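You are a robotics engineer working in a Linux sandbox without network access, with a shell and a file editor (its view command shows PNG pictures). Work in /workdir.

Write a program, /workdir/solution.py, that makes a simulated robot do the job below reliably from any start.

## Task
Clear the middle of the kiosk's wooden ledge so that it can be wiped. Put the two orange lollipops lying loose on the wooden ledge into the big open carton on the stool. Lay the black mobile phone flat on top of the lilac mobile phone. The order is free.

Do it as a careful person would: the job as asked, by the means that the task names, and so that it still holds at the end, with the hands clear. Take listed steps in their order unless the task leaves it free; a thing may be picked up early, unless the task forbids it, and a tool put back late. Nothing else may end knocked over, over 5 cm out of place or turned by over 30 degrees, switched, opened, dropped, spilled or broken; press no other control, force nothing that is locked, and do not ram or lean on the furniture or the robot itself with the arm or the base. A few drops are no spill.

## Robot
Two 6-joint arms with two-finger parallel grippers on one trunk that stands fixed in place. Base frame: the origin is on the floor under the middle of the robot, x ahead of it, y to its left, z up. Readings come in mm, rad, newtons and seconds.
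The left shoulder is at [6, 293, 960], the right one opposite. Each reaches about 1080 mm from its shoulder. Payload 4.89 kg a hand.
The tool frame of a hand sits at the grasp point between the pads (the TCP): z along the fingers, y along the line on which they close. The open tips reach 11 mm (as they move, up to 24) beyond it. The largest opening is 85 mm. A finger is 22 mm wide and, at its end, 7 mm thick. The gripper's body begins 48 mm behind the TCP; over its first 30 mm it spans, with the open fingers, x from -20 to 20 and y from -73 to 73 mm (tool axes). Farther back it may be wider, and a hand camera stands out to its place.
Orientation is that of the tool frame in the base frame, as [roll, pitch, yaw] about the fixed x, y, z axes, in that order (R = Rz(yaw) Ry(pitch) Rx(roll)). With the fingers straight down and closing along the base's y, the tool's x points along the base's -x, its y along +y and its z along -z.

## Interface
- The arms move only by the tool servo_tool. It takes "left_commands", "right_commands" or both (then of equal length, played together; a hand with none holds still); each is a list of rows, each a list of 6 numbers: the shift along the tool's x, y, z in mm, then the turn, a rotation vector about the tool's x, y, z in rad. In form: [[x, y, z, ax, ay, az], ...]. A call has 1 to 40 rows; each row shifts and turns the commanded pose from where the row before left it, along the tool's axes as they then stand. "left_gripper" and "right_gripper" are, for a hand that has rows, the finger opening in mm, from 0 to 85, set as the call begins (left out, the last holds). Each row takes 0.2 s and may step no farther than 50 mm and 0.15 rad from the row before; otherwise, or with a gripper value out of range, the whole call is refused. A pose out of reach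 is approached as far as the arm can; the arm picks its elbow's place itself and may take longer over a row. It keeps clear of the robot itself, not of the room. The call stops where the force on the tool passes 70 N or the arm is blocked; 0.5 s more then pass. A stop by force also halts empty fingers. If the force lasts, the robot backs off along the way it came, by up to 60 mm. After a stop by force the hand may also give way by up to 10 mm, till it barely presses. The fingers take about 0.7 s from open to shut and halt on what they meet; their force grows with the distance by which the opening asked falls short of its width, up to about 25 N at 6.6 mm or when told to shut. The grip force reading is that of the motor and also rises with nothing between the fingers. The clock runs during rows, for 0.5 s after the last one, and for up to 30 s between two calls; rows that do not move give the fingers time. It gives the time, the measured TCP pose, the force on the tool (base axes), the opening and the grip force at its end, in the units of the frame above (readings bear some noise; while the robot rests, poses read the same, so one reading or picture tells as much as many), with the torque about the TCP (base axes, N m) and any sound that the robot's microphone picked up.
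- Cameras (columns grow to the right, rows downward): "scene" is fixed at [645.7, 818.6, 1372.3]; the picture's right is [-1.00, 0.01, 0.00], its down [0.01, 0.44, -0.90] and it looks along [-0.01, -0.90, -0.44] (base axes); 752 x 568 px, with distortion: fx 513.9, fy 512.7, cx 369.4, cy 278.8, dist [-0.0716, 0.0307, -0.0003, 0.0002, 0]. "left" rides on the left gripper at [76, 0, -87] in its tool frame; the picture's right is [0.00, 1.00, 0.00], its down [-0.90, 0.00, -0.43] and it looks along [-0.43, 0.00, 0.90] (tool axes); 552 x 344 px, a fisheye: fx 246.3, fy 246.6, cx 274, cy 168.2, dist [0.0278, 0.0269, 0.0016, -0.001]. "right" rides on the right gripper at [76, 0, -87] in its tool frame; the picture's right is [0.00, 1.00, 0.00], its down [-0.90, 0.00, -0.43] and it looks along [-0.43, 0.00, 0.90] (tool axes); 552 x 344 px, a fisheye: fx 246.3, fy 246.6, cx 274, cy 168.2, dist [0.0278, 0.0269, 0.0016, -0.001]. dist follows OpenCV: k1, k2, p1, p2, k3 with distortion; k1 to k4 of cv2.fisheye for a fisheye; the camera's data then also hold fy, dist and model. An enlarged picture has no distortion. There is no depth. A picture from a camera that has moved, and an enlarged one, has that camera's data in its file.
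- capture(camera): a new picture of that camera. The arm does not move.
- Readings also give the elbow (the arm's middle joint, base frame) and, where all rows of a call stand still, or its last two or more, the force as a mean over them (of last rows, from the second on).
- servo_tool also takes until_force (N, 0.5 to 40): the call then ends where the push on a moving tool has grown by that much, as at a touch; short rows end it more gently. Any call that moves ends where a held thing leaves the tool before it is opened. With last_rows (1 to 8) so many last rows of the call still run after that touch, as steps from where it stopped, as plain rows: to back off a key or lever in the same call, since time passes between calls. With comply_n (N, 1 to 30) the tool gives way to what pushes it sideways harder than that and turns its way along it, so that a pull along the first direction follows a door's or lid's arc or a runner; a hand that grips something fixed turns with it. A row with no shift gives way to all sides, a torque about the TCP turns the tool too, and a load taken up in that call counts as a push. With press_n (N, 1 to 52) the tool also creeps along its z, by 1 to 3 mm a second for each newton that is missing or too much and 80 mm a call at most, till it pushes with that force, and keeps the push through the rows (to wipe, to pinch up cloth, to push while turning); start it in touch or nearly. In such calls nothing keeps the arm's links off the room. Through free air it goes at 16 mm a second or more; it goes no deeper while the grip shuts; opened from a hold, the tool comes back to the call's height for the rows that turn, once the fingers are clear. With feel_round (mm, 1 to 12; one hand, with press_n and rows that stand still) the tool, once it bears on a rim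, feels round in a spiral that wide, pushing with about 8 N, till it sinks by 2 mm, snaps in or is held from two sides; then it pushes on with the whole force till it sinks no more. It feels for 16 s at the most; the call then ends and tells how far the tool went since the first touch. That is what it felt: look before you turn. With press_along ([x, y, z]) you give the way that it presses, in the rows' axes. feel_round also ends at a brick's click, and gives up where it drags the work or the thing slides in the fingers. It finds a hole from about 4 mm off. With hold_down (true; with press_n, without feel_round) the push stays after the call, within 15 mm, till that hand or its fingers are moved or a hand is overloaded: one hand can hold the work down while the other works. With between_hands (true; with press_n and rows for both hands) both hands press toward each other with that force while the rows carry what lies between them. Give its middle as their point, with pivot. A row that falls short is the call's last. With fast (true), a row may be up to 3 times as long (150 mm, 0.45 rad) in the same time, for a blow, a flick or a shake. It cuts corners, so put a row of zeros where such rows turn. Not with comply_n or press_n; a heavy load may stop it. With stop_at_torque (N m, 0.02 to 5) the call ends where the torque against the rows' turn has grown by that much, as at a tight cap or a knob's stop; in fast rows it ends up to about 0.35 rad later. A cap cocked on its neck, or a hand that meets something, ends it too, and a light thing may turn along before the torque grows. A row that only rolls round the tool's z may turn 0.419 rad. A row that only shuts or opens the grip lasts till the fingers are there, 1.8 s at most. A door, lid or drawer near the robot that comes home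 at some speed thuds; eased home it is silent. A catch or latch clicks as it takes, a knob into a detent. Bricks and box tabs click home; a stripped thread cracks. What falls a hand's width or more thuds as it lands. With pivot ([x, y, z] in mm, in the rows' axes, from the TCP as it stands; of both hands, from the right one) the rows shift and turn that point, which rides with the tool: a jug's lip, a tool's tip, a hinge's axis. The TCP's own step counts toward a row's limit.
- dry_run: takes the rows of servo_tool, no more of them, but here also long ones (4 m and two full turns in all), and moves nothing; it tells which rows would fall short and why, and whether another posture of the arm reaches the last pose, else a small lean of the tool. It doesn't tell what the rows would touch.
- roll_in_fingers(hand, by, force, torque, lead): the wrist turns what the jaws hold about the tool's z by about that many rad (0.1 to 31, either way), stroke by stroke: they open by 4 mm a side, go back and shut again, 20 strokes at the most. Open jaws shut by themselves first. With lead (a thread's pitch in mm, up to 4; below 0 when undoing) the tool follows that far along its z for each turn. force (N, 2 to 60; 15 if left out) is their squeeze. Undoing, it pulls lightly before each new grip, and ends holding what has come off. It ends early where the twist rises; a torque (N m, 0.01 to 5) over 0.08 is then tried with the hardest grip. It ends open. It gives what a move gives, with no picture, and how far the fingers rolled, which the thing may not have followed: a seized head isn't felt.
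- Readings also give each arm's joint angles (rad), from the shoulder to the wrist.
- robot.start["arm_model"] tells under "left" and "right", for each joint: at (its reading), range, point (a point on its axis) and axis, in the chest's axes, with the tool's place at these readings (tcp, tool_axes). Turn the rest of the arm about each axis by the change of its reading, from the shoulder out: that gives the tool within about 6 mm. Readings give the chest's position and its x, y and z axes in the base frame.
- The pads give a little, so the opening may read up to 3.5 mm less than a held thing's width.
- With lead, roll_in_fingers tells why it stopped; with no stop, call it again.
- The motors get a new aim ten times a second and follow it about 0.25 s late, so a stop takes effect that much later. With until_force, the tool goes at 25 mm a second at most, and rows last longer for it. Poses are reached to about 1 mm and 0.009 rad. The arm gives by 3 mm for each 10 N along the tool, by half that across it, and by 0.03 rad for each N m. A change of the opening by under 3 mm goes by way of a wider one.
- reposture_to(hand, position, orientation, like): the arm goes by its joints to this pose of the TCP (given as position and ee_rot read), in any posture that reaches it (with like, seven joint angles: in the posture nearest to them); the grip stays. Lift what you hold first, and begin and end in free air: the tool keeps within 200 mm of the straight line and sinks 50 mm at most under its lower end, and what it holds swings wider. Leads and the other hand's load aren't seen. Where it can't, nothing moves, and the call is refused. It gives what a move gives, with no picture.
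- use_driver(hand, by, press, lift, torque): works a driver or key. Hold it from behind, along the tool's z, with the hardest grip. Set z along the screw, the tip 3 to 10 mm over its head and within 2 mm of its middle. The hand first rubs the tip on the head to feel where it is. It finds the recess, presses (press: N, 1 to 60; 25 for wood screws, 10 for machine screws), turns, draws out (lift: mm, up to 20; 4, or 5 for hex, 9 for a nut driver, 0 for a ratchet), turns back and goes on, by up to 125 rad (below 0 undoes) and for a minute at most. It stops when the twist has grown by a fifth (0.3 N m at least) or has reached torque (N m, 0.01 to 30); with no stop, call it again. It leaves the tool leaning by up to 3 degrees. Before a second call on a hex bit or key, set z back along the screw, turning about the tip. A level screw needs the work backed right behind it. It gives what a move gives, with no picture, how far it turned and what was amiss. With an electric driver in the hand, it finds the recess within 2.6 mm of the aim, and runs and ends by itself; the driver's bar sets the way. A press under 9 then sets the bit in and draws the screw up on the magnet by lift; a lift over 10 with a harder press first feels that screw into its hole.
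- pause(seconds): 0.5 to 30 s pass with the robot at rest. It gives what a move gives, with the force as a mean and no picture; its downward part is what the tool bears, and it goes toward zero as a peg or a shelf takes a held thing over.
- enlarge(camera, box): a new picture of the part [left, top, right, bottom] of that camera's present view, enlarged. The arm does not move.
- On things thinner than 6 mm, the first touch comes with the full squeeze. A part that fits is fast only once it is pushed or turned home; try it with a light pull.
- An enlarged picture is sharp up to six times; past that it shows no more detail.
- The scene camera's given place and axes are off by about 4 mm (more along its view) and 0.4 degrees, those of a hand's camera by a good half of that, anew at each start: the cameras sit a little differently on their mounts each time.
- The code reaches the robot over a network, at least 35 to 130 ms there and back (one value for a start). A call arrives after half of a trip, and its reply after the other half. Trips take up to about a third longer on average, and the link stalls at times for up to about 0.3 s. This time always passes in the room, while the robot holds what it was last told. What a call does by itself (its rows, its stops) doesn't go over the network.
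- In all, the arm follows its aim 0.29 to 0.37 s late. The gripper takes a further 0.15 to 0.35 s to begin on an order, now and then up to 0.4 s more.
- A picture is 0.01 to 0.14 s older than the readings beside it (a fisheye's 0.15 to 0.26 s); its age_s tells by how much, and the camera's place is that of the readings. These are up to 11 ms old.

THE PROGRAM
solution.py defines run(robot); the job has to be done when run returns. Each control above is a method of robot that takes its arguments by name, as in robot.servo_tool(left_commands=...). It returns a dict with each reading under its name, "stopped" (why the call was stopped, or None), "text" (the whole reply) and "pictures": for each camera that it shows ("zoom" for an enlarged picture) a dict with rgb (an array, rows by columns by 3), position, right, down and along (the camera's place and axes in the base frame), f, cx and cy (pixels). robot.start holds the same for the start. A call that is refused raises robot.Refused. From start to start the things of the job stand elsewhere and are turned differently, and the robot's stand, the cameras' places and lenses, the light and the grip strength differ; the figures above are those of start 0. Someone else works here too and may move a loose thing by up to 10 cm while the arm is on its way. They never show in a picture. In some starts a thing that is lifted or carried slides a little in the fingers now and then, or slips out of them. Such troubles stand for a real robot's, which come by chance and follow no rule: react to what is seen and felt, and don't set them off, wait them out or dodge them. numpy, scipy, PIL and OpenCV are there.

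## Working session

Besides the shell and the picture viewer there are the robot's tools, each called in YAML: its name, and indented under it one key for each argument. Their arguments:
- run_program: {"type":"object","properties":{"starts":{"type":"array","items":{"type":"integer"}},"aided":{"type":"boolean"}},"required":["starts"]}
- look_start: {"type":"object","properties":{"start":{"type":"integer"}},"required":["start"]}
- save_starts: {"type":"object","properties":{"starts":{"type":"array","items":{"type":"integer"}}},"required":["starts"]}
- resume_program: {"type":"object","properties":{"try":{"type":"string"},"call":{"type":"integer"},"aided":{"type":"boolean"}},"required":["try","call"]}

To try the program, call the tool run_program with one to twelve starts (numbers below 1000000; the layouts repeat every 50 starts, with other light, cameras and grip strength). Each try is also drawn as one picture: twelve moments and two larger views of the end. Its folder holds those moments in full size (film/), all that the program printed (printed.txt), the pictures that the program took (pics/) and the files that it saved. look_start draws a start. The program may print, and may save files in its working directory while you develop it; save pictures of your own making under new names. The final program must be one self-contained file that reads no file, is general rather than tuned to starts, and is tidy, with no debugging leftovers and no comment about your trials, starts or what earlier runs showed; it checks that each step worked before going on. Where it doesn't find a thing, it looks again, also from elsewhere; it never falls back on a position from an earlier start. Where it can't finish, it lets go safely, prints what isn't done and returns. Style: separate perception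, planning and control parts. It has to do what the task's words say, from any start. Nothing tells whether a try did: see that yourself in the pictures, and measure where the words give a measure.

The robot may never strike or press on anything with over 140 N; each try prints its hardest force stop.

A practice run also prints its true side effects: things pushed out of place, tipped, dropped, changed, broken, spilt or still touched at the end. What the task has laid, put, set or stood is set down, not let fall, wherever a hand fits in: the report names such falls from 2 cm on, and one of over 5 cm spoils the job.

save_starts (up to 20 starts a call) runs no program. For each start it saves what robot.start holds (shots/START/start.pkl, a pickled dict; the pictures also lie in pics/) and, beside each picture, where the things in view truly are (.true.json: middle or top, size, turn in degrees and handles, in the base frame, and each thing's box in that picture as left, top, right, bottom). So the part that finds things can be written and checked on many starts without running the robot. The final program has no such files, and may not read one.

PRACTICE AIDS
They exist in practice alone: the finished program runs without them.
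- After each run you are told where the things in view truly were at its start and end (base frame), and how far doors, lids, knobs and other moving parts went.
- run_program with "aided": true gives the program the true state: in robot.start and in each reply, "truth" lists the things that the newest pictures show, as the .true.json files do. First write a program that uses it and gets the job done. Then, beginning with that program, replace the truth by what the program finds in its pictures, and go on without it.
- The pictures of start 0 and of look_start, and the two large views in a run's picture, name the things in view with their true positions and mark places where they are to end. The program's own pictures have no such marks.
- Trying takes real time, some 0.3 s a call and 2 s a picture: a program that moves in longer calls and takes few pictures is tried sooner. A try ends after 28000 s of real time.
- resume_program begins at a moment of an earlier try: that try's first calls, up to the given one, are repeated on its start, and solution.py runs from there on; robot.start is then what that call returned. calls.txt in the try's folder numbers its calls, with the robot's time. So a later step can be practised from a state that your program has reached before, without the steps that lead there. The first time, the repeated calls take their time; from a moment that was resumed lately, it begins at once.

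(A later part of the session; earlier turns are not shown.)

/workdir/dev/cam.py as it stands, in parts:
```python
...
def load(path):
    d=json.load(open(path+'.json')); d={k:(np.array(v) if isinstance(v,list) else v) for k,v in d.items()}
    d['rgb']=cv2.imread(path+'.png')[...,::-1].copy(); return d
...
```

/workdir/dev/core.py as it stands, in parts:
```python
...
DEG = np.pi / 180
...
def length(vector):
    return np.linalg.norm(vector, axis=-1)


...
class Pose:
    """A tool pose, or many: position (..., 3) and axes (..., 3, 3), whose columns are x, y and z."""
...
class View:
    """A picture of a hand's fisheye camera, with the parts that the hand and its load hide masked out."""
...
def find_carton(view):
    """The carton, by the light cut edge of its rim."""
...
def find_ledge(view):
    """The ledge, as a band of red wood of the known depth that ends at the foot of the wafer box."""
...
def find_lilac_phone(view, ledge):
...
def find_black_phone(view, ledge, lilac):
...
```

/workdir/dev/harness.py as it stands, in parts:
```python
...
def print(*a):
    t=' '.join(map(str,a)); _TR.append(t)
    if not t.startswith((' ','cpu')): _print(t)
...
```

View /workdir/runs/043_start33/film.png

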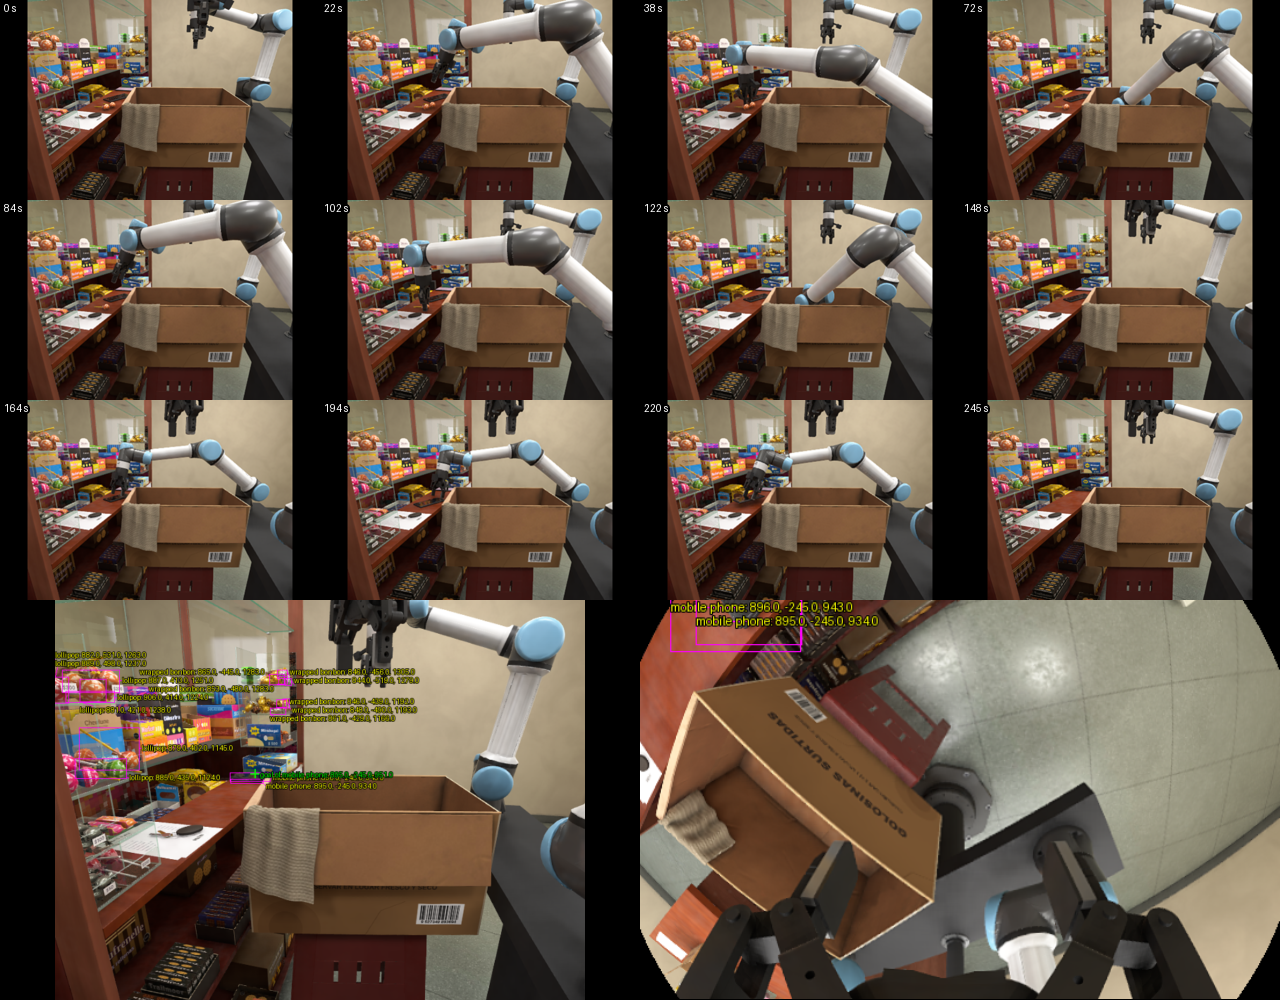

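```bash
cd /workdir && cat > dev/ends.py <<'E'
import sys,glob,cv2,numpy as np
ims=[]
for d in sorted(glob.glob(f'runs/{sys.argv[1]}_*')):
    L=sorted(glob.glob(d+'/pics/*_left.png')); R=sorted(glob.glob(d+'/pics/*_right.png'))
    a=cv2.resize(cv2.imread(L[-2])[85:265,190:370],(250,250),interpolation=cv2.INTER_CUBIC); b=cv2.imread(R[-1])[20:270,130:490]
    im=np.hstack([a,b]); cv2.putText(im,d[9:]+f' L{len(L)}',(4,16),0,.55,(0,255,255),2); ims.append(im)
while len(ims)%2: ims.append(ims[0]*0)
cv2.imwrite(sys.argv[2],np.vstack([np.hstack(ims[k:k+2]) for k in range(0,len(ims),2)]))
E
python3 dev/ends.py 043 dev/ends043.png
```

```text
(no output)
```

View /workdir/dev/ends043.png

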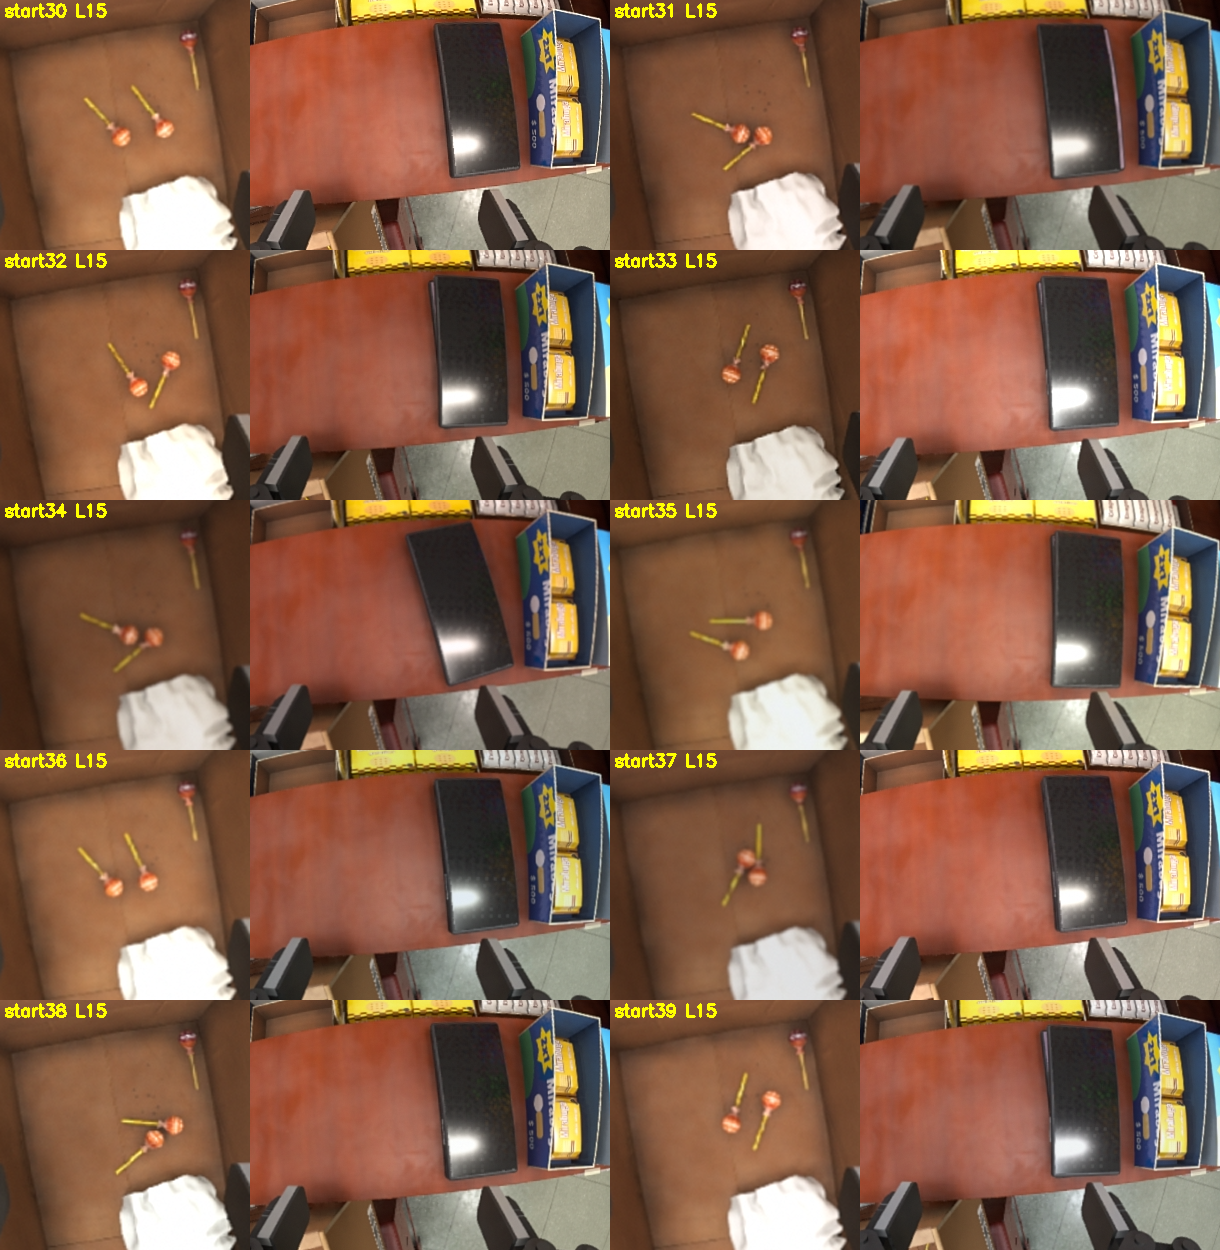

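run_program:
  starts: [40,41,42,43,44,45,46,47,48,49]

```text
start 40: the program ran to its end; ended at 234 s after 112 calls; force stops 0; side effects: none; picture: runs/044_start40/film.png
truly, at the start (base frame, mm): lollipop middle [934.0, 191.0, 939.0], turned -15.0 degrees; big carton top [634.0, 86.0, 684.0], turned -80.0 degrees; lollipop middle [915.0, 147.0, 939.0], turned -30.0 degrees; mobile phone middle [936.0, 50.0, 934.0], turned -94.0 degrees; mobile phone middle [945.0, -195.0, 934.0], turned -90.0 degrees
truly, at the end (base frame, mm): mobile phone middle [946.0, -195.0, 943.0], turned -92.0 degrees; mobile phone middle [945.0, -195.0, 934.0], turned -90.0 degrees; wrapped bonbon middle [896.0, -406.0, 1305.0], turned 90.0 degrees; wrapped bonbon middle [894.0, -469.0, 1279.0], turned -90.0 degrees; wrapped bonbon middle [896.0, -389.0, 1192.0], turned -95.0 degrees; beige rag middle [702.0, 279.0, 923.0], its own corners [[626.0, 315.0, 807.0], [615.0, 233.0, 904.0], [774.0, 249.0, 879.0], [790.0, 299.0, 844.0]], 24% lying open; wrapped bonbon middle [903.0, -430.0, 1283.0], turned -54.0 degrees; wrapped bonbon middle [898.0, -440.0, 1193.0], turned -87.0 degrees; lollipop middle [937.0, 463.0, 1251.0], turned 3.0 degrees; wrapped bonbon middle [900.0, -427.0, 1166.0], turned 101.0 degrees; wrapped bonbon middle [915.0, -395.0, 1283.0], turned 0.0 degrees; lollipop middle [931.0, 470.0, 1238.0], turned -35.0 degrees; wrapped bonbon middle [911.0, -379.0, 1166.0], turned 179.0 degrees; wrapped bonbon middle [906.0, -490.0, 1195.0], turned -61.0 degrees; wrapped bonbon middle [909.0, -502.0, 1276.0], turned -129.0 degrees; wrapped bonbon middle [918.0, -472.0, 1301.0], turned -132.0 degrees
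truly, parts that move: brass door key turns from -35 (shut) to 100 (open) degrees: -0 at the start, -0 to -0 on the way, -0 at the end; steel door key turns from -35 (shut) to 100 (open) degrees: 0 at the start, 0 to 0 on the way, 0 at the end
Done: the middle of the ledge is clear.

start 41: the program ran to its end; ended at 237 s after 110 calls; force stops 0; side effects: none; picture: runs/044_start41/film.png
truly, at the start (base frame, mm): lollipop middle [984.0, 141.0, 939.0], turned -15.0 degrees; big carton top [684.0, 36.0, 684.0], turned -80.0 degrees; lollipop middle [965.0, 98.0, 939.0], turned -30.0 degrees; mobile phone middle [997.0, -85.0, 934.0], turned 171.0 degrees; mobile phone middle [995.0, -245.0, 934.0], turned -90.0 degrees
truly, at the end (base frame, mm): lollipop middle [664.0, 9.0, 694.0], turned 133.0 degrees; lollipop middle [714.0, 49.0, 694.0], turned 52.0 degrees; mobile phone middle [996.0, -246.0, 943.0], turned 88.0 degrees; mobile phone middle [995.0, -245.0, 934.0], turned -90.0 degrees
truly, parts that move: brass door key turns from -35 (shut) to 100 (open) degrees: -0 at the start, -0 to -0 on the way, -0 at the end; steel door key turns from -35 (shut) to 100 (open) degrees: 0 at the start, 0 to 0 on the way, 0 at the end
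Done: the middle of the ledge is clear.

start 42: the program ran to its end; ended at 201 s after 97 calls; force stops 0; side effects: none; picture: runs/044_start42/film.png
truly, at the start (base frame, mm): lollipop middle [934.0, 141.0, 939.0], turned -15.0 degrees; big carton top [634.0, 36.0, 684.0], turned -80.0 degrees; lollipop middle [915.0, 97.0, 939.0], turned -30.0 degrees; mobile phone middle [931.0, -81.0, 934.0], turned -15.0 degrees; mobile phone middle [945.0, -245.0, 934.0], turned -90.0 degrees; beige rag middle [702.0, 229.0, 923.0], its own corners [[626.0, 265.0, 807.0], [615.0, 183.0, 904.0], [774.0, 199.0, 879.0], [789.0, 249.0, 844.0]], 24% lying open; big carton middle [542.0, 44.0, 836.0], turned -80.0 degrees
truly, at the end (base frame, mm): lollipop middle [682.0, -14.0, 694.0], turned 36.0 degrees; mobile phone middle [946.0, -238.0, 943.0], turned -90.0 degrees; mobile phone middle [945.0, -245.0, 934.0], turned -90.0 degrees; wrapped bonbon middle [896.0, -456.0, 1305.0], turned 90.0 degrees; wrapped bonbon middle [896.0, -439.0, 1192.0], turned -95.0 degrees; lollipop middle [937.0, 413.0, 1251.0], turned 3.0 degrees; lollipop middle [931.0, 420.0, 1238.0], turned -35.0 degrees; wrapped bonbon middle [903.0, -480.0, 1283.0], turned -54.0 degrees; wrapped bonbon middle [894.0, -519.0, 1279.0], turned -90.0 degrees; wrapped bonbon middle [898.0, -490.0, 1193.0], turned -87.0 degrees; beige rag middle [702.0, 229.0, 923.0], its own corners [[626.0, 265.0, 807.0], [615.0, 183.0, 904.0], [774.0, 199.0, 879.0], [789.0, 249.0, 844.0]], 24% lying open; wrapped bonbon middle [900.0, -477.0, 1166.0], turned 101.0 degrees; wrapped bonbon middle [915.0, -445.0, 1283.0], turned 0.0 degrees; wrapped bonbon middle [911.0, -429.0, 1166.0], turned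 179.0 degrees; lollipop middle [932.0, 531.0, 1263.0], turned 18.0 degrees; lollipop middle [929.0, 402.0, 1145.0], turned 16.0 degrees
truly, parts that move: brass door key turns from -35 (shut) to 100 (open) degrees: -0 at the start, -0 to -0 on the way, -0 at the end; steel door key turns from -35 (shut) to 100 (open) degrees: 0 at the start, 0 to 0 on the way, 0 at the end
Done: the middle of the ledge is clear.

start 43: the program ran to its end; ended at 262 s after 132 calls; force stops 0; side effects: none; picture: runs/044_start43/film.png
truly, at the start (base frame, mm): lollipop middle [934.0, 141.0, 939.0], turned -15.0 degrees; big carton top [634.0, 36.0, 684.0], turned -80.0 degrees; lollipop middle [915.0, 98.0, 939.0], turned -30.0 degrees; mobile phone middle [943.0, -46.0, 934.0], turned -6.0 degrees; mobile phone middle [917.0, -242.0, 934.0], turned -89.0 degrees; beige rag middle [702.0, 229.0, 923.0], its own corners [[626.0, 265.0, 807.0], [615.0, 183.0, 904.0], [774.0, 199.0, 879.0], [789.0, 250.0, 844.0]], 24% lying open
truly, at the end (base frame, mm): lollipop middle [667.0, 60.0, 694.0], turned 42.0 degrees; lollipop middle [634.0, -18.0, 694.0], turned 176.0 degrees; mobile phone middle [918.0, -242.0, 943.0], turned -88.0 degrees; mobile phone middle [917.0, -242.0, 934.0], turned -89.0 degrees; wrapped bonbon middle [896.0, -456.0, 1305.0], turned 90.0 degrees; wrapped bonbon middle [896.0, -439.0, 1192.0], turned -95.0 degrees; lollipop middle [937.0, 413.0, 1251.0], turned 3.0 degrees; lollipop middle [931.0, 421.0, 1238.0], turned -35.0 degrees; wrapped bonbon middle [903.0, -480.0, 1283.0], turned -54.0 degrees; wrapped bonbon middle [898.0, -490.0, 1193.0], turned -87.0 degrees; wrapped bonbon middle [915.0, -445.0, 1283.0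], turned 0.0 degrees; wrapped bonbon middle [900.0, -476.0, 1166.0], turned 101.0 degrees; beige rag middle [702.0, 229.0, 923.0], its own corners [[626.0, 265.0, 807.0], [615.0, 183.0, 904.0], [774.0, 199.0, 879.0], [789.0, 250.0, 844.0]], 24% lying open; wrapped bonbon middle [911.0, -429.0, 1166.0], turned 179.0 degrees; lollipop middle [939.0, 498.0, 1237.0], turned 0.0 degrees; lollipop middle [932.0, 531.0, 1263.0], turned 18.0 degrees
truly, parts that move: brass door key turns from -35 (shut) to 100 (open) degrees: -0 at the start, -0 to -0 on the way, -0 at the end; steel door key turns from -35 (shut) to 100 (open) degrees: 0 at the start, 0 to 0 on the way, 0 at the end
Setback: the held thing slipped out of the fingers
Done: the middle of the ledge is clear.

start 44: the program ran to its end; ended at 228 s after 110 calls; force stops 0; side effects: none; picture: runs/044_start44/film.png
truly, at the start (base frame, mm): lollipop middle [934.0, 141.0, 939.0], turned -15.0 degrees; big carton top [634.0, 36.0, 684.0], turned -80.0 degrees; lollipop middle [915.0, 98.0, 939.0], turned -30.0 degrees; mobile phone middle [921.0, -110.0, 934.0], turned -3.0 degrees; mobile phone middle [945.0, -245.0, 934.0], turned -90.0 degrees; beige rag middle [702.0, 229.0, 923.0], its own corners [[626.0, 265.0, 807.0], [615.0, 183.0, 904.0], [774.0, 199.0, 879.0], [789.0, 250.0, 844.0]], 24% lying open
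truly, at the end (base frame, mm): lollipop middle [662.0, 20.0, 694.0], turned 43.0 degrees; lollipop middle [645.0, -32.0, 694.0], turned 158.0 degrees; mobile phone middle [946.0, -245.0, 943.0], turned -90.0 degrees; mobile phone middle [945.0, -245.0, 934.0], turned -90.0 degrees; wrapped bonbon middle [896.0, -456.0, 1305.0], turned 90.0 degrees; wrapped bonbon middle [896.0, -439.0, 1192.0], turned -95.0 degrees; lollipop middle [937.0, 413.0, 1251.0], turned 3.0 degrees; lollipop middle [931.0, 421.0, 1238.0], turned -35.0 degrees; wrapped bonbon middle [903.0, -480.0, 1283.0], turned -54.0 degrees; wrapped bonbon middle [894.0, -519.0, 1279.0], turned -90.0 degrees; wrapped bonbon middle [898.0, -490.0, 1193.0], turned -87.0 degrees; wrapped bonbon middle [915.0, -445.0, 1283.0], turned 0.0 degrees; beige rag middle [702.0, 229.0, 923.0], its own corners [[626.0, 265.0, 807.0], [615.0, 183.0, 904.0], [774.0, 199.0, 879.0], [789.0, 250.0, 844.0]], 24% lying open; wrapped bonbon middle [911.0, -429.0, 1166.0], turned 179.0 degrees; lollipop middle [939.0, 498.0, 1237.0], turned 0.0 degrees; lollipop middle [929.0, 402.0, 1145.0], turned 16.0 degrees
truly, parts that move: brass door key turns from -35 (shut) to 100 (open) degrees: -0 at the start, -0 to -0 on the way, -0 at the end; steel door key turns from -35 (shut) to 100 (open) degrees: 0 at the start, 0 to 0 on the way, 0 at the end
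Done: the middle of the ledge is clear.

start 45: the program ran to its end; ended at 246 s after 112 calls; force stops 0; side effects: none; picture: runs/044_start45/film.png
truly, at the start (base frame, mm): lollipop middle [984.0, 141.0, 939.0], turned -15.0 degrees; big carton top [684.0, 36.0, 684.0], turned -80.0 degrees; lollipop middle [965.0, 97.0, 939.0], turned -30.0 degrees; mobile phone middle [988.0, -74.0, 934.0], turned -156.0 degrees; mobile phone middle [995.0, -245.0, 934.0], turned -90.0 degrees
truly, at the end (base frame, mm): lollipop middle [668.0, -5.0, 694.0], turned 127.0 degrees; mobile phone middle [996.0, -246.0, 943.0], turned -94.0 degrees; mobile phone middle [995.0, -245.0, 934.0], turned -90.0 degrees
truly, parts that move: brass door key turns from -35 (shut) to 100 (open) degrees: -0 at the start, -0 to -0 on the way, -0 at the end; steel door key turns from -35 (shut) to 100 (open) degrees: 0 at the start, 0 to 0 on the way, 0 at the end
Done: the middle of the ledge is clear.

start 46: the program ran to its end; ended at 206 s after 97 calls; force stops 0; side effects: none; picture: runs/044_start46/film.png
truly, at the start (base frame, mm): lollipop middle [934.0, 141.0, 939.0], turned -15.0 degrees; big carton top [634.0, 36.0, 684.0], turned -80.0 degrees; lollipop middle [915.0, 97.0, 939.0], turned -30.0 degrees; mobile phone middle [961.0, -101.0, 934.0], turned 146.0 degrees; mobile phone middle [945.0, -245.0, 934.0], turned -90.0 degrees
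truly, at the end (base frame, mm): lollipop middle [663.0, 28.0, 694.0], turned 35.0 degrees; lollipop middle [644.0, -29.0, 694.0], turned 158.0 degrees; mobile phone middle [944.0, -247.0, 943.0], turned 84.0 degrees; mobile phone middle [945.0, -245.0, 934.0], turned -90.0 degrees; wrapped bonbon middle [896.0, -456.0, 1305.0], turned 90.0 degrees; wrapped bonbon middle [896.0, -439.0, 1192.0], turned -95.0 degrees; wrapped bonbon middle [903.0, -480.0, 1283.0], turned -54.0 degrees; wrapped bonbon middle [898.0, -490.0, 1193.0], turned -87.0 degrees; beige rag middle [702.0, 229.0, 923.0], its own corners [[626.0, 265.0, 807.0], [615.0, 183.0, 904.0], [774.0, 199.0, 879.0], [789.0, 249.0, 844.0]], 24% lying open; wrapped bonbon middle [900.0, -477.0, 1166.0], turned 101.0 degrees; wrapped bonbon middle [915.0, -445.0, 1283.0], turned 0.0 degrees; wrapped bonbon middle [911.0, -429.0, 1166.0], turned 179.0 degrees; lollipop middle [932.0, 531.0, 1263.0], turned 18.0 degrees; lollipop middle [935.0, 435.0, 1124.0], turned 22.0 degrees; wrapped bonbon middle [906.0, -540.0, 1195.0], turned -61.0 degrees
truly, parts that move: brass door key turns from -35 (shut) to 100 (open) degrees: -0 at the start, -0 to -0 on the way, -0 at the end; steel door key turns from -35 (shut) to 100 (open) degrees: 0 at the start, 0 to 0 on the way, 0 at the end
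Done: the middle of the ledge is clear.

start 47: the program ran to its end; ended at 227 s after 103 calls; force stops 0; side effects: none; picture: runs/044_start47/film.png
truly, at the start (base frame, mm): lollipop middle [884.0, 141.0, 939.0], turned -15.0 degrees; big carton top [584.0, 36.0, 684.0], turned -80.0 degrees; lollipop middle [865.0, 98.0, 939.0], turned -30.0 degrees; mobile phone middle [916.0, -99.0, 934.0], turned 170.0 degrees; mobile phone middle [895.0, -245.0, 934.0], turned -90.0 degrees
truly, at the end (base frame, mm): mobile phone middle [896.0, -246.0, 943.0], turned 88.0 degrees; mobile phone middle [895.0, -245.0, 934.0], turned -90.0 degrees; wrapped bonbon middle [846.0, -456.0, 1305.0], turned 90.0 degrees; wrapped bonbon middle [846.0, -439.0, 1192.0], turned -95.0 degrees; lollipop middle [887.0, 413.0, 1251.0], turned 3.0 degrees; lollipop middle [881.0, 421.0, 1238.0], turned -35.0 degrees; wrapped bonbon middle [853.0, -480.0, 1283.0], turned -54.0 degrees; wrapped bonbon middle [844.0, -519.0, 1279.0], turned -90.0 degrees; wrapped bonbon middle [848.0, -490.0, 1193.0], turned -87.0 degrees; wrapped bonbon middle [865.0, -445.0, 1283.0], turned 0.0 degrees; wrapped bonbon middle [861.0, -429.0, 1166.0], turned 179.0 degrees; lollipop middle [889.0, 498.0, 1237.0], turned 0.0 degrees; lollipop middle [882.0, 531.0, 1263.0], turned 18.0 degrees; lollipop middle [879.0, 402.0, 1145.0], turned 16.0 degrees; lollipop middle [906.0, 414.0, 1224.0], turned 25.0 degrees; lollipop middle [885.0, 435.0, 1124.0], turned 22.0 degrees
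truly, parts that move: brass door key turns from -35 (shut) to 100 (open) degrees: -0 at the start, -0 to -0 on the way, -0 at the end; steel door key turns from -35 (shut) to 100 (open) degrees: 0 at the start, 0 to 0 on the way, 0 at the end
Setback: the thing is no longer where it was seen
Done: the middle of the ledge is clear.

start 48: the program ran to its end; ended at 274 s after 132 calls; force stops 0; side effects: none; picture: runs/044_start48/film.png
truly, at the start (base frame, mm): lollipop middle [984.0, 141.0, 939.0], turned -15.0 degrees; big carton top [684.0, 36.0, 684.0], turned -80.0 degrees; lollipop middle [965.0, 98.0, 939.0], turned -30.0 degrees; mobile phone middle [1028.0, -3.0, 934.0], turned -98.0 degrees; mobile phone middle [992.0, -218.0, 934.0], turned 92.0 degrees
truly, at the end (base frame, mm): lollipop middle [696.0, 77.0, 694.0], turned 59.0 degrees; lollipop middle [694.0, 42.0, 694.0], turned 75.0 degrees; mobile phone middle [992.0, -217.0, 943.0], turned -88.0 degrees; mobile phone middle [992.0, -218.0, 934.0], turned 91.0 degrees
truly, parts that move: brass door key turns from -35 (shut) to 100 (open) degrees: -0 at the start, -0 to -0 on the way, -0 at the end; steel door key turns from -35 (shut) to 100 (open) degrees: 0 at the start, 0 to 0 on the way, 0 at the end
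Setback: the held thing slipped out of the fingers
Done: the middle of the ledge is clear.

start 49: the program ran to its end; ended at 206 s after 97 calls; force stops 0; side effects: none; picture: runs/044_start49/film.png
truly, at the start (base frame, mm): lollipop middle [884.0, 141.0, 939.0], turned -15.0 degrees; big carton top [584.0, 36.0, 684.0], turned -80.0 degrees; lollipop middle [865.0, 98.0, 939.0], turned -30.0 degrees; mobile phone middle [904.0, -51.0, 934.0], turned -38.0 degrees; mobile phone middle [895.0, -245.0, 934.0], turned -90.0 degrees
truly, at the end (base frame, mm): mobile phone middle [894.0, -244.0, 943.0], turned -90.0 degrees; mobile phone middle [895.0, -245.0, 934.0], turned -90.0 degrees; wrapped bonbon middle [846.0, -456.0, 1305.0], turned 90.0 degrees; wrapped bonbon middle [846.0, -439.0, 1192.0], turned -95.0 degrees; lollipop middle [887.0, 413.0, 1251.0], turned 3.0 degrees; lollipop middle [881.0, 421.0, 1238.0], turned -35.0 degrees; wrapped bonbon middle [853.0, -480.0, 1283.0], turned -54.0 degrees; wrapped bonbon middle [844.0, -519.0, 1279.0], turned -90.0 degrees; wrapped bonbon middle [848.0, -490.0, 1193.0], turned -87.0 degrees; wrapped bonbon middle [865.0, -445.0, 1283.0], turned 0.0 degrees; wrapped bonbon middle [850.0, -476.0, 1166.0], turned 101.0 degrees; wrapped bonbon middle [861.0, -429.0, 1166.0], turned 179.0 degrees; lollipop middle [889.0, 498.0, 1237.0], turned 0.0 degrees; lollipop middle [879.0, 402.0, 1145.0], turned 16.0 degrees; lollipop middle [906.0, 414.0, 1224.0], turned 25.0 degrees; lollipop middle [885.0, 435.0, 1124.0], turned 22.0 degrees
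truly, parts that move: brass door key turns from -35 (shut) to 100 (open) degrees: -0 at the start, -0 to -0 on the way, -0 at the end; steel door key turns from -35 (shut) to 100 (open) degrees: 0 at the start, 0 to 0 on the way, 0 at the end
Done: the middle of the ledge is clear.
```

```bash
cd /workdir && python3 dev/ends.py 044 dev/ends044.png; cat > dev/t47.py <<'E'
import sys,glob,json
exec(open('dev/core.py').read())
def V(f):
    p=json.load(open(f[:-3]+'json')); p['rgb']=cv2.imread(f)[...,::-1]; p['position']=np.array(p['position'])
    r,d,a=(np.array(p[k]) for k in('right','down','along')); ax=np.stack([-.9*d-.43*a,r,-.43*d+.9*a],-1)
    return View(p,Pose(p['position']-ax@[76,0,-87],ax),85.)
for d in sorted(glob.glob('runs/04[34]_*')):
    L=sorted(glob.glob(d+'/pics/*_left.png')); R=sorted(glob.glob(d+'/pics/*_right.png'))[1:]
    a,b=find_carton(V(L[3])),find_carton(V(L[-2])); ledge=find_ledge(V(L[2])); lil=None; out=''
    for f in R:
        v=V(f)
        if v.position[2]>1160:
            lil=find_lilac_phone(v,ledge) or lil; k=find_black_phone(v,ledge,lil); out+=' (%.0f,%.0f,%.0f,z%.0f)'%(*k.centre,k.yaw/DEG,k.bottom) if k else ' ?'
        else: out+='.'
    print(d[9:],'carton %.1f mm'%length(a.centre-b.centre),out,[l[9:35] for l in open(d+'/printed.txt') if l.startswith('Setback')])
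E
python3 dev/t47.py; md5sum solution.py runs/044_start49/solution.py runs/043_start30/solution.py
```

```text
start30 carton 0.1 mm  (935,-106,88,z930). (993,-97,-88,z930).. (950,-88,46,z930)... (945,-245,0,z939) ['the thing is no longer whe']
start31 carton 2.1 mm  (978,-43,-80,z930).. (955,26,-79,z930).. (984,-52,63,z930)... (995,-238,-0,z939) ['the thing is no longer whe']
start32 carton 0.4 mm  (914,-77,-71,z930).. (960,-109,-30,z930)... (943,-241,-3,z939) []
start33 carton 0.2 mm  (877,-40,60,z930).. (877,-40,59,z930). (883,54,59,z930)... (893,-240,-2,z939) ['the held thing slipped out', 'a finger came down on some']
start34 carton 1.5 mm  (1001,-36,-41,z930).. (1007,33,-43,z930).. (996,-118,-1,z930).. (1012,-128,9,z930)... (993,-233,10,z939) ['the thing is no longer whe']
start35 carton 0.3 mm  (1000,-27,83,z930).. (977,-55,65,z930).. (983,-104,40,z935)... (992,-194,-2,z939) ['the held thing slipped out']
start36 carton 0.3 mm  (946,-116,27,z930)... (943,-244,0,z939) []
start37 carton 0.5 mm  (880,-86,82,z930).. (896,-241,-1,z939)... (896,-245,-0,z939) ['the held thing slipped out']
start38 carton 0.2 mm  (1003,-82,65,z930). (994,-29,64,z930).. (990,-88,51,z930)... (996,-245,0,z939) ['the thing is no longer whe']
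start39 carton 0.1 mm  (928,-58,78,z930)... (895,-242,-4,z939) []
start40 carton 0.1 mm  (940,48,-5,z930).. (958,-27,-6,z930)... (947,-193,-1,z939) []
start41 carton 1.8 mm  (997,-82,81,z930).. (981,-108,52,z930)... (995,-243,-2,z939) []
start42 carton 0.3 mm  (933,-80,75,z930)... (948,-241,0,z939) []
start43 carton 0.3 mm  (942,-46,84,z930).. (935,-35,72,z930).. (944,-78,57,z930)... (918,-244,1,z939) ['the held thing slipped out']
start44 carton 0.1 mm  (920,-111,86,z930).. (939,-82,61,z930)... (943,-245,-0,z939) []
start45 carton 0.4 mm  (988,-74,-66,z930).. (987,-130,-27,z930)... (996,-246,-4,z939) []
start46 carton 0.3 mm  (958,-105,56,z930)... (942,-251,-6,z939) []
start47 carton 0.5 mm  (917,-102,80,z930). (914,-25,81,z930)... (897,-248,-2,z939) ['the thing is no longer whe']
start48 carton 2.3 mm  (1033,-2,-8,z930).. (1006,-92,-11,z930).. (1011,-147,-5,z935)... (997,-219,2,z939) ['the held thing slipped out']
start49 carton 0.2 mm  (903,-49,52,z930)... (892,-243,-0,z939) []
5fcacbc8b11719c8b4aba32c9a36525b  solution.py
5fcacbc8b11719c8b4aba32c9a36525b  runs/044_start49/solution.py
5fcacbc8b11719c8b4aba32c9a36525b  runs/043_start30/solution.py
```

View /workdir/dev/ends044.png

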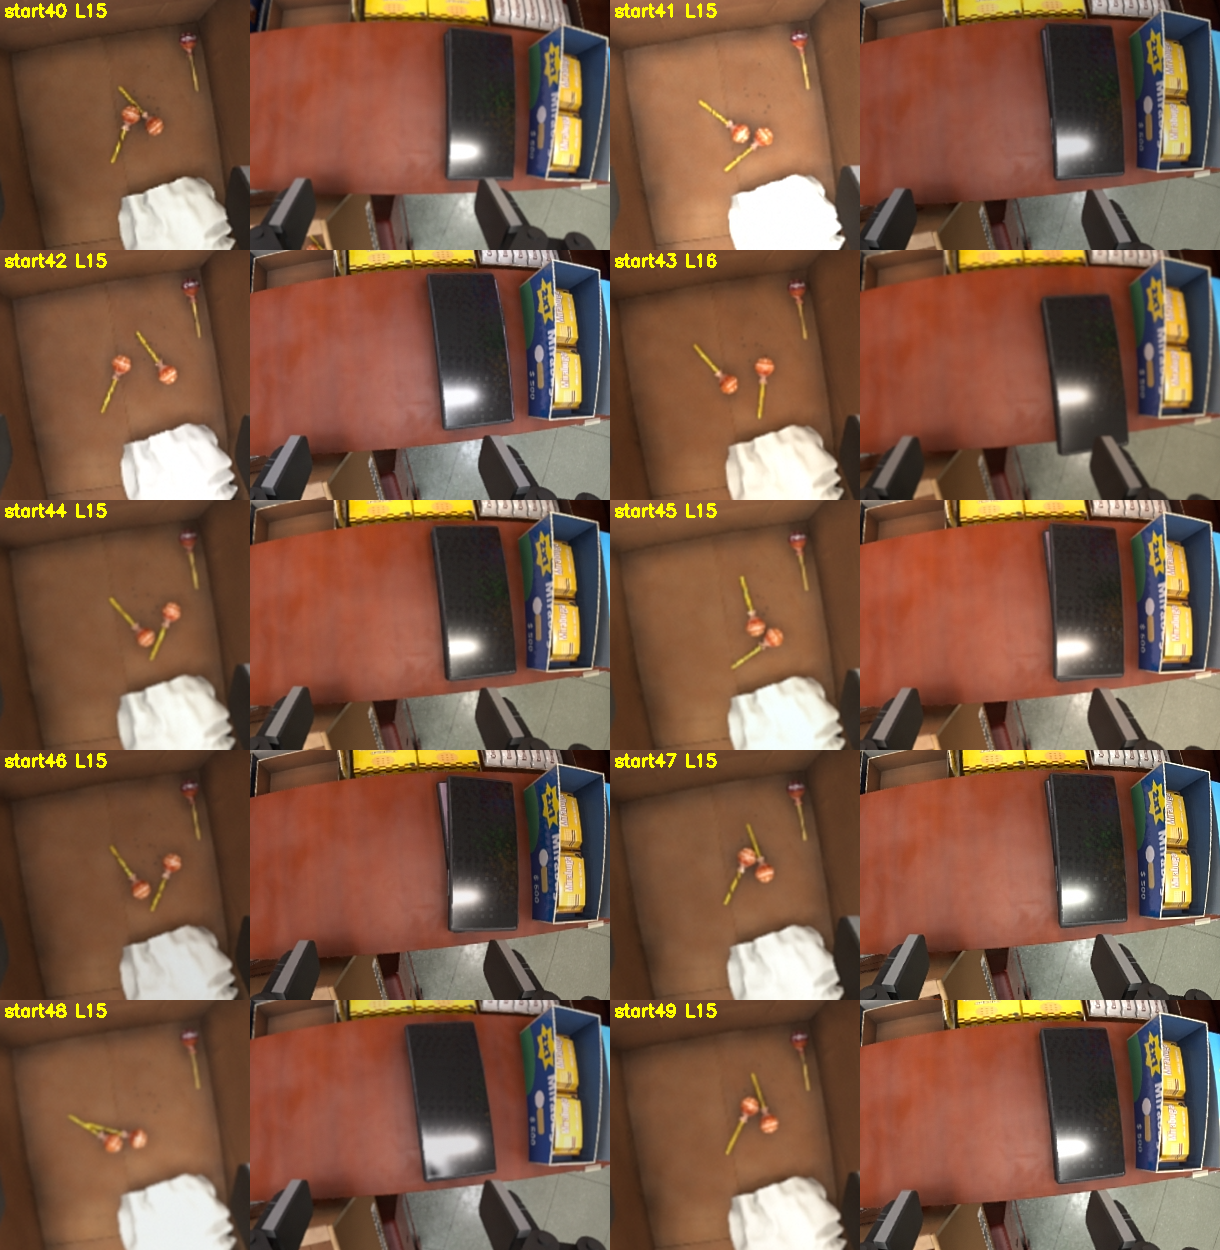

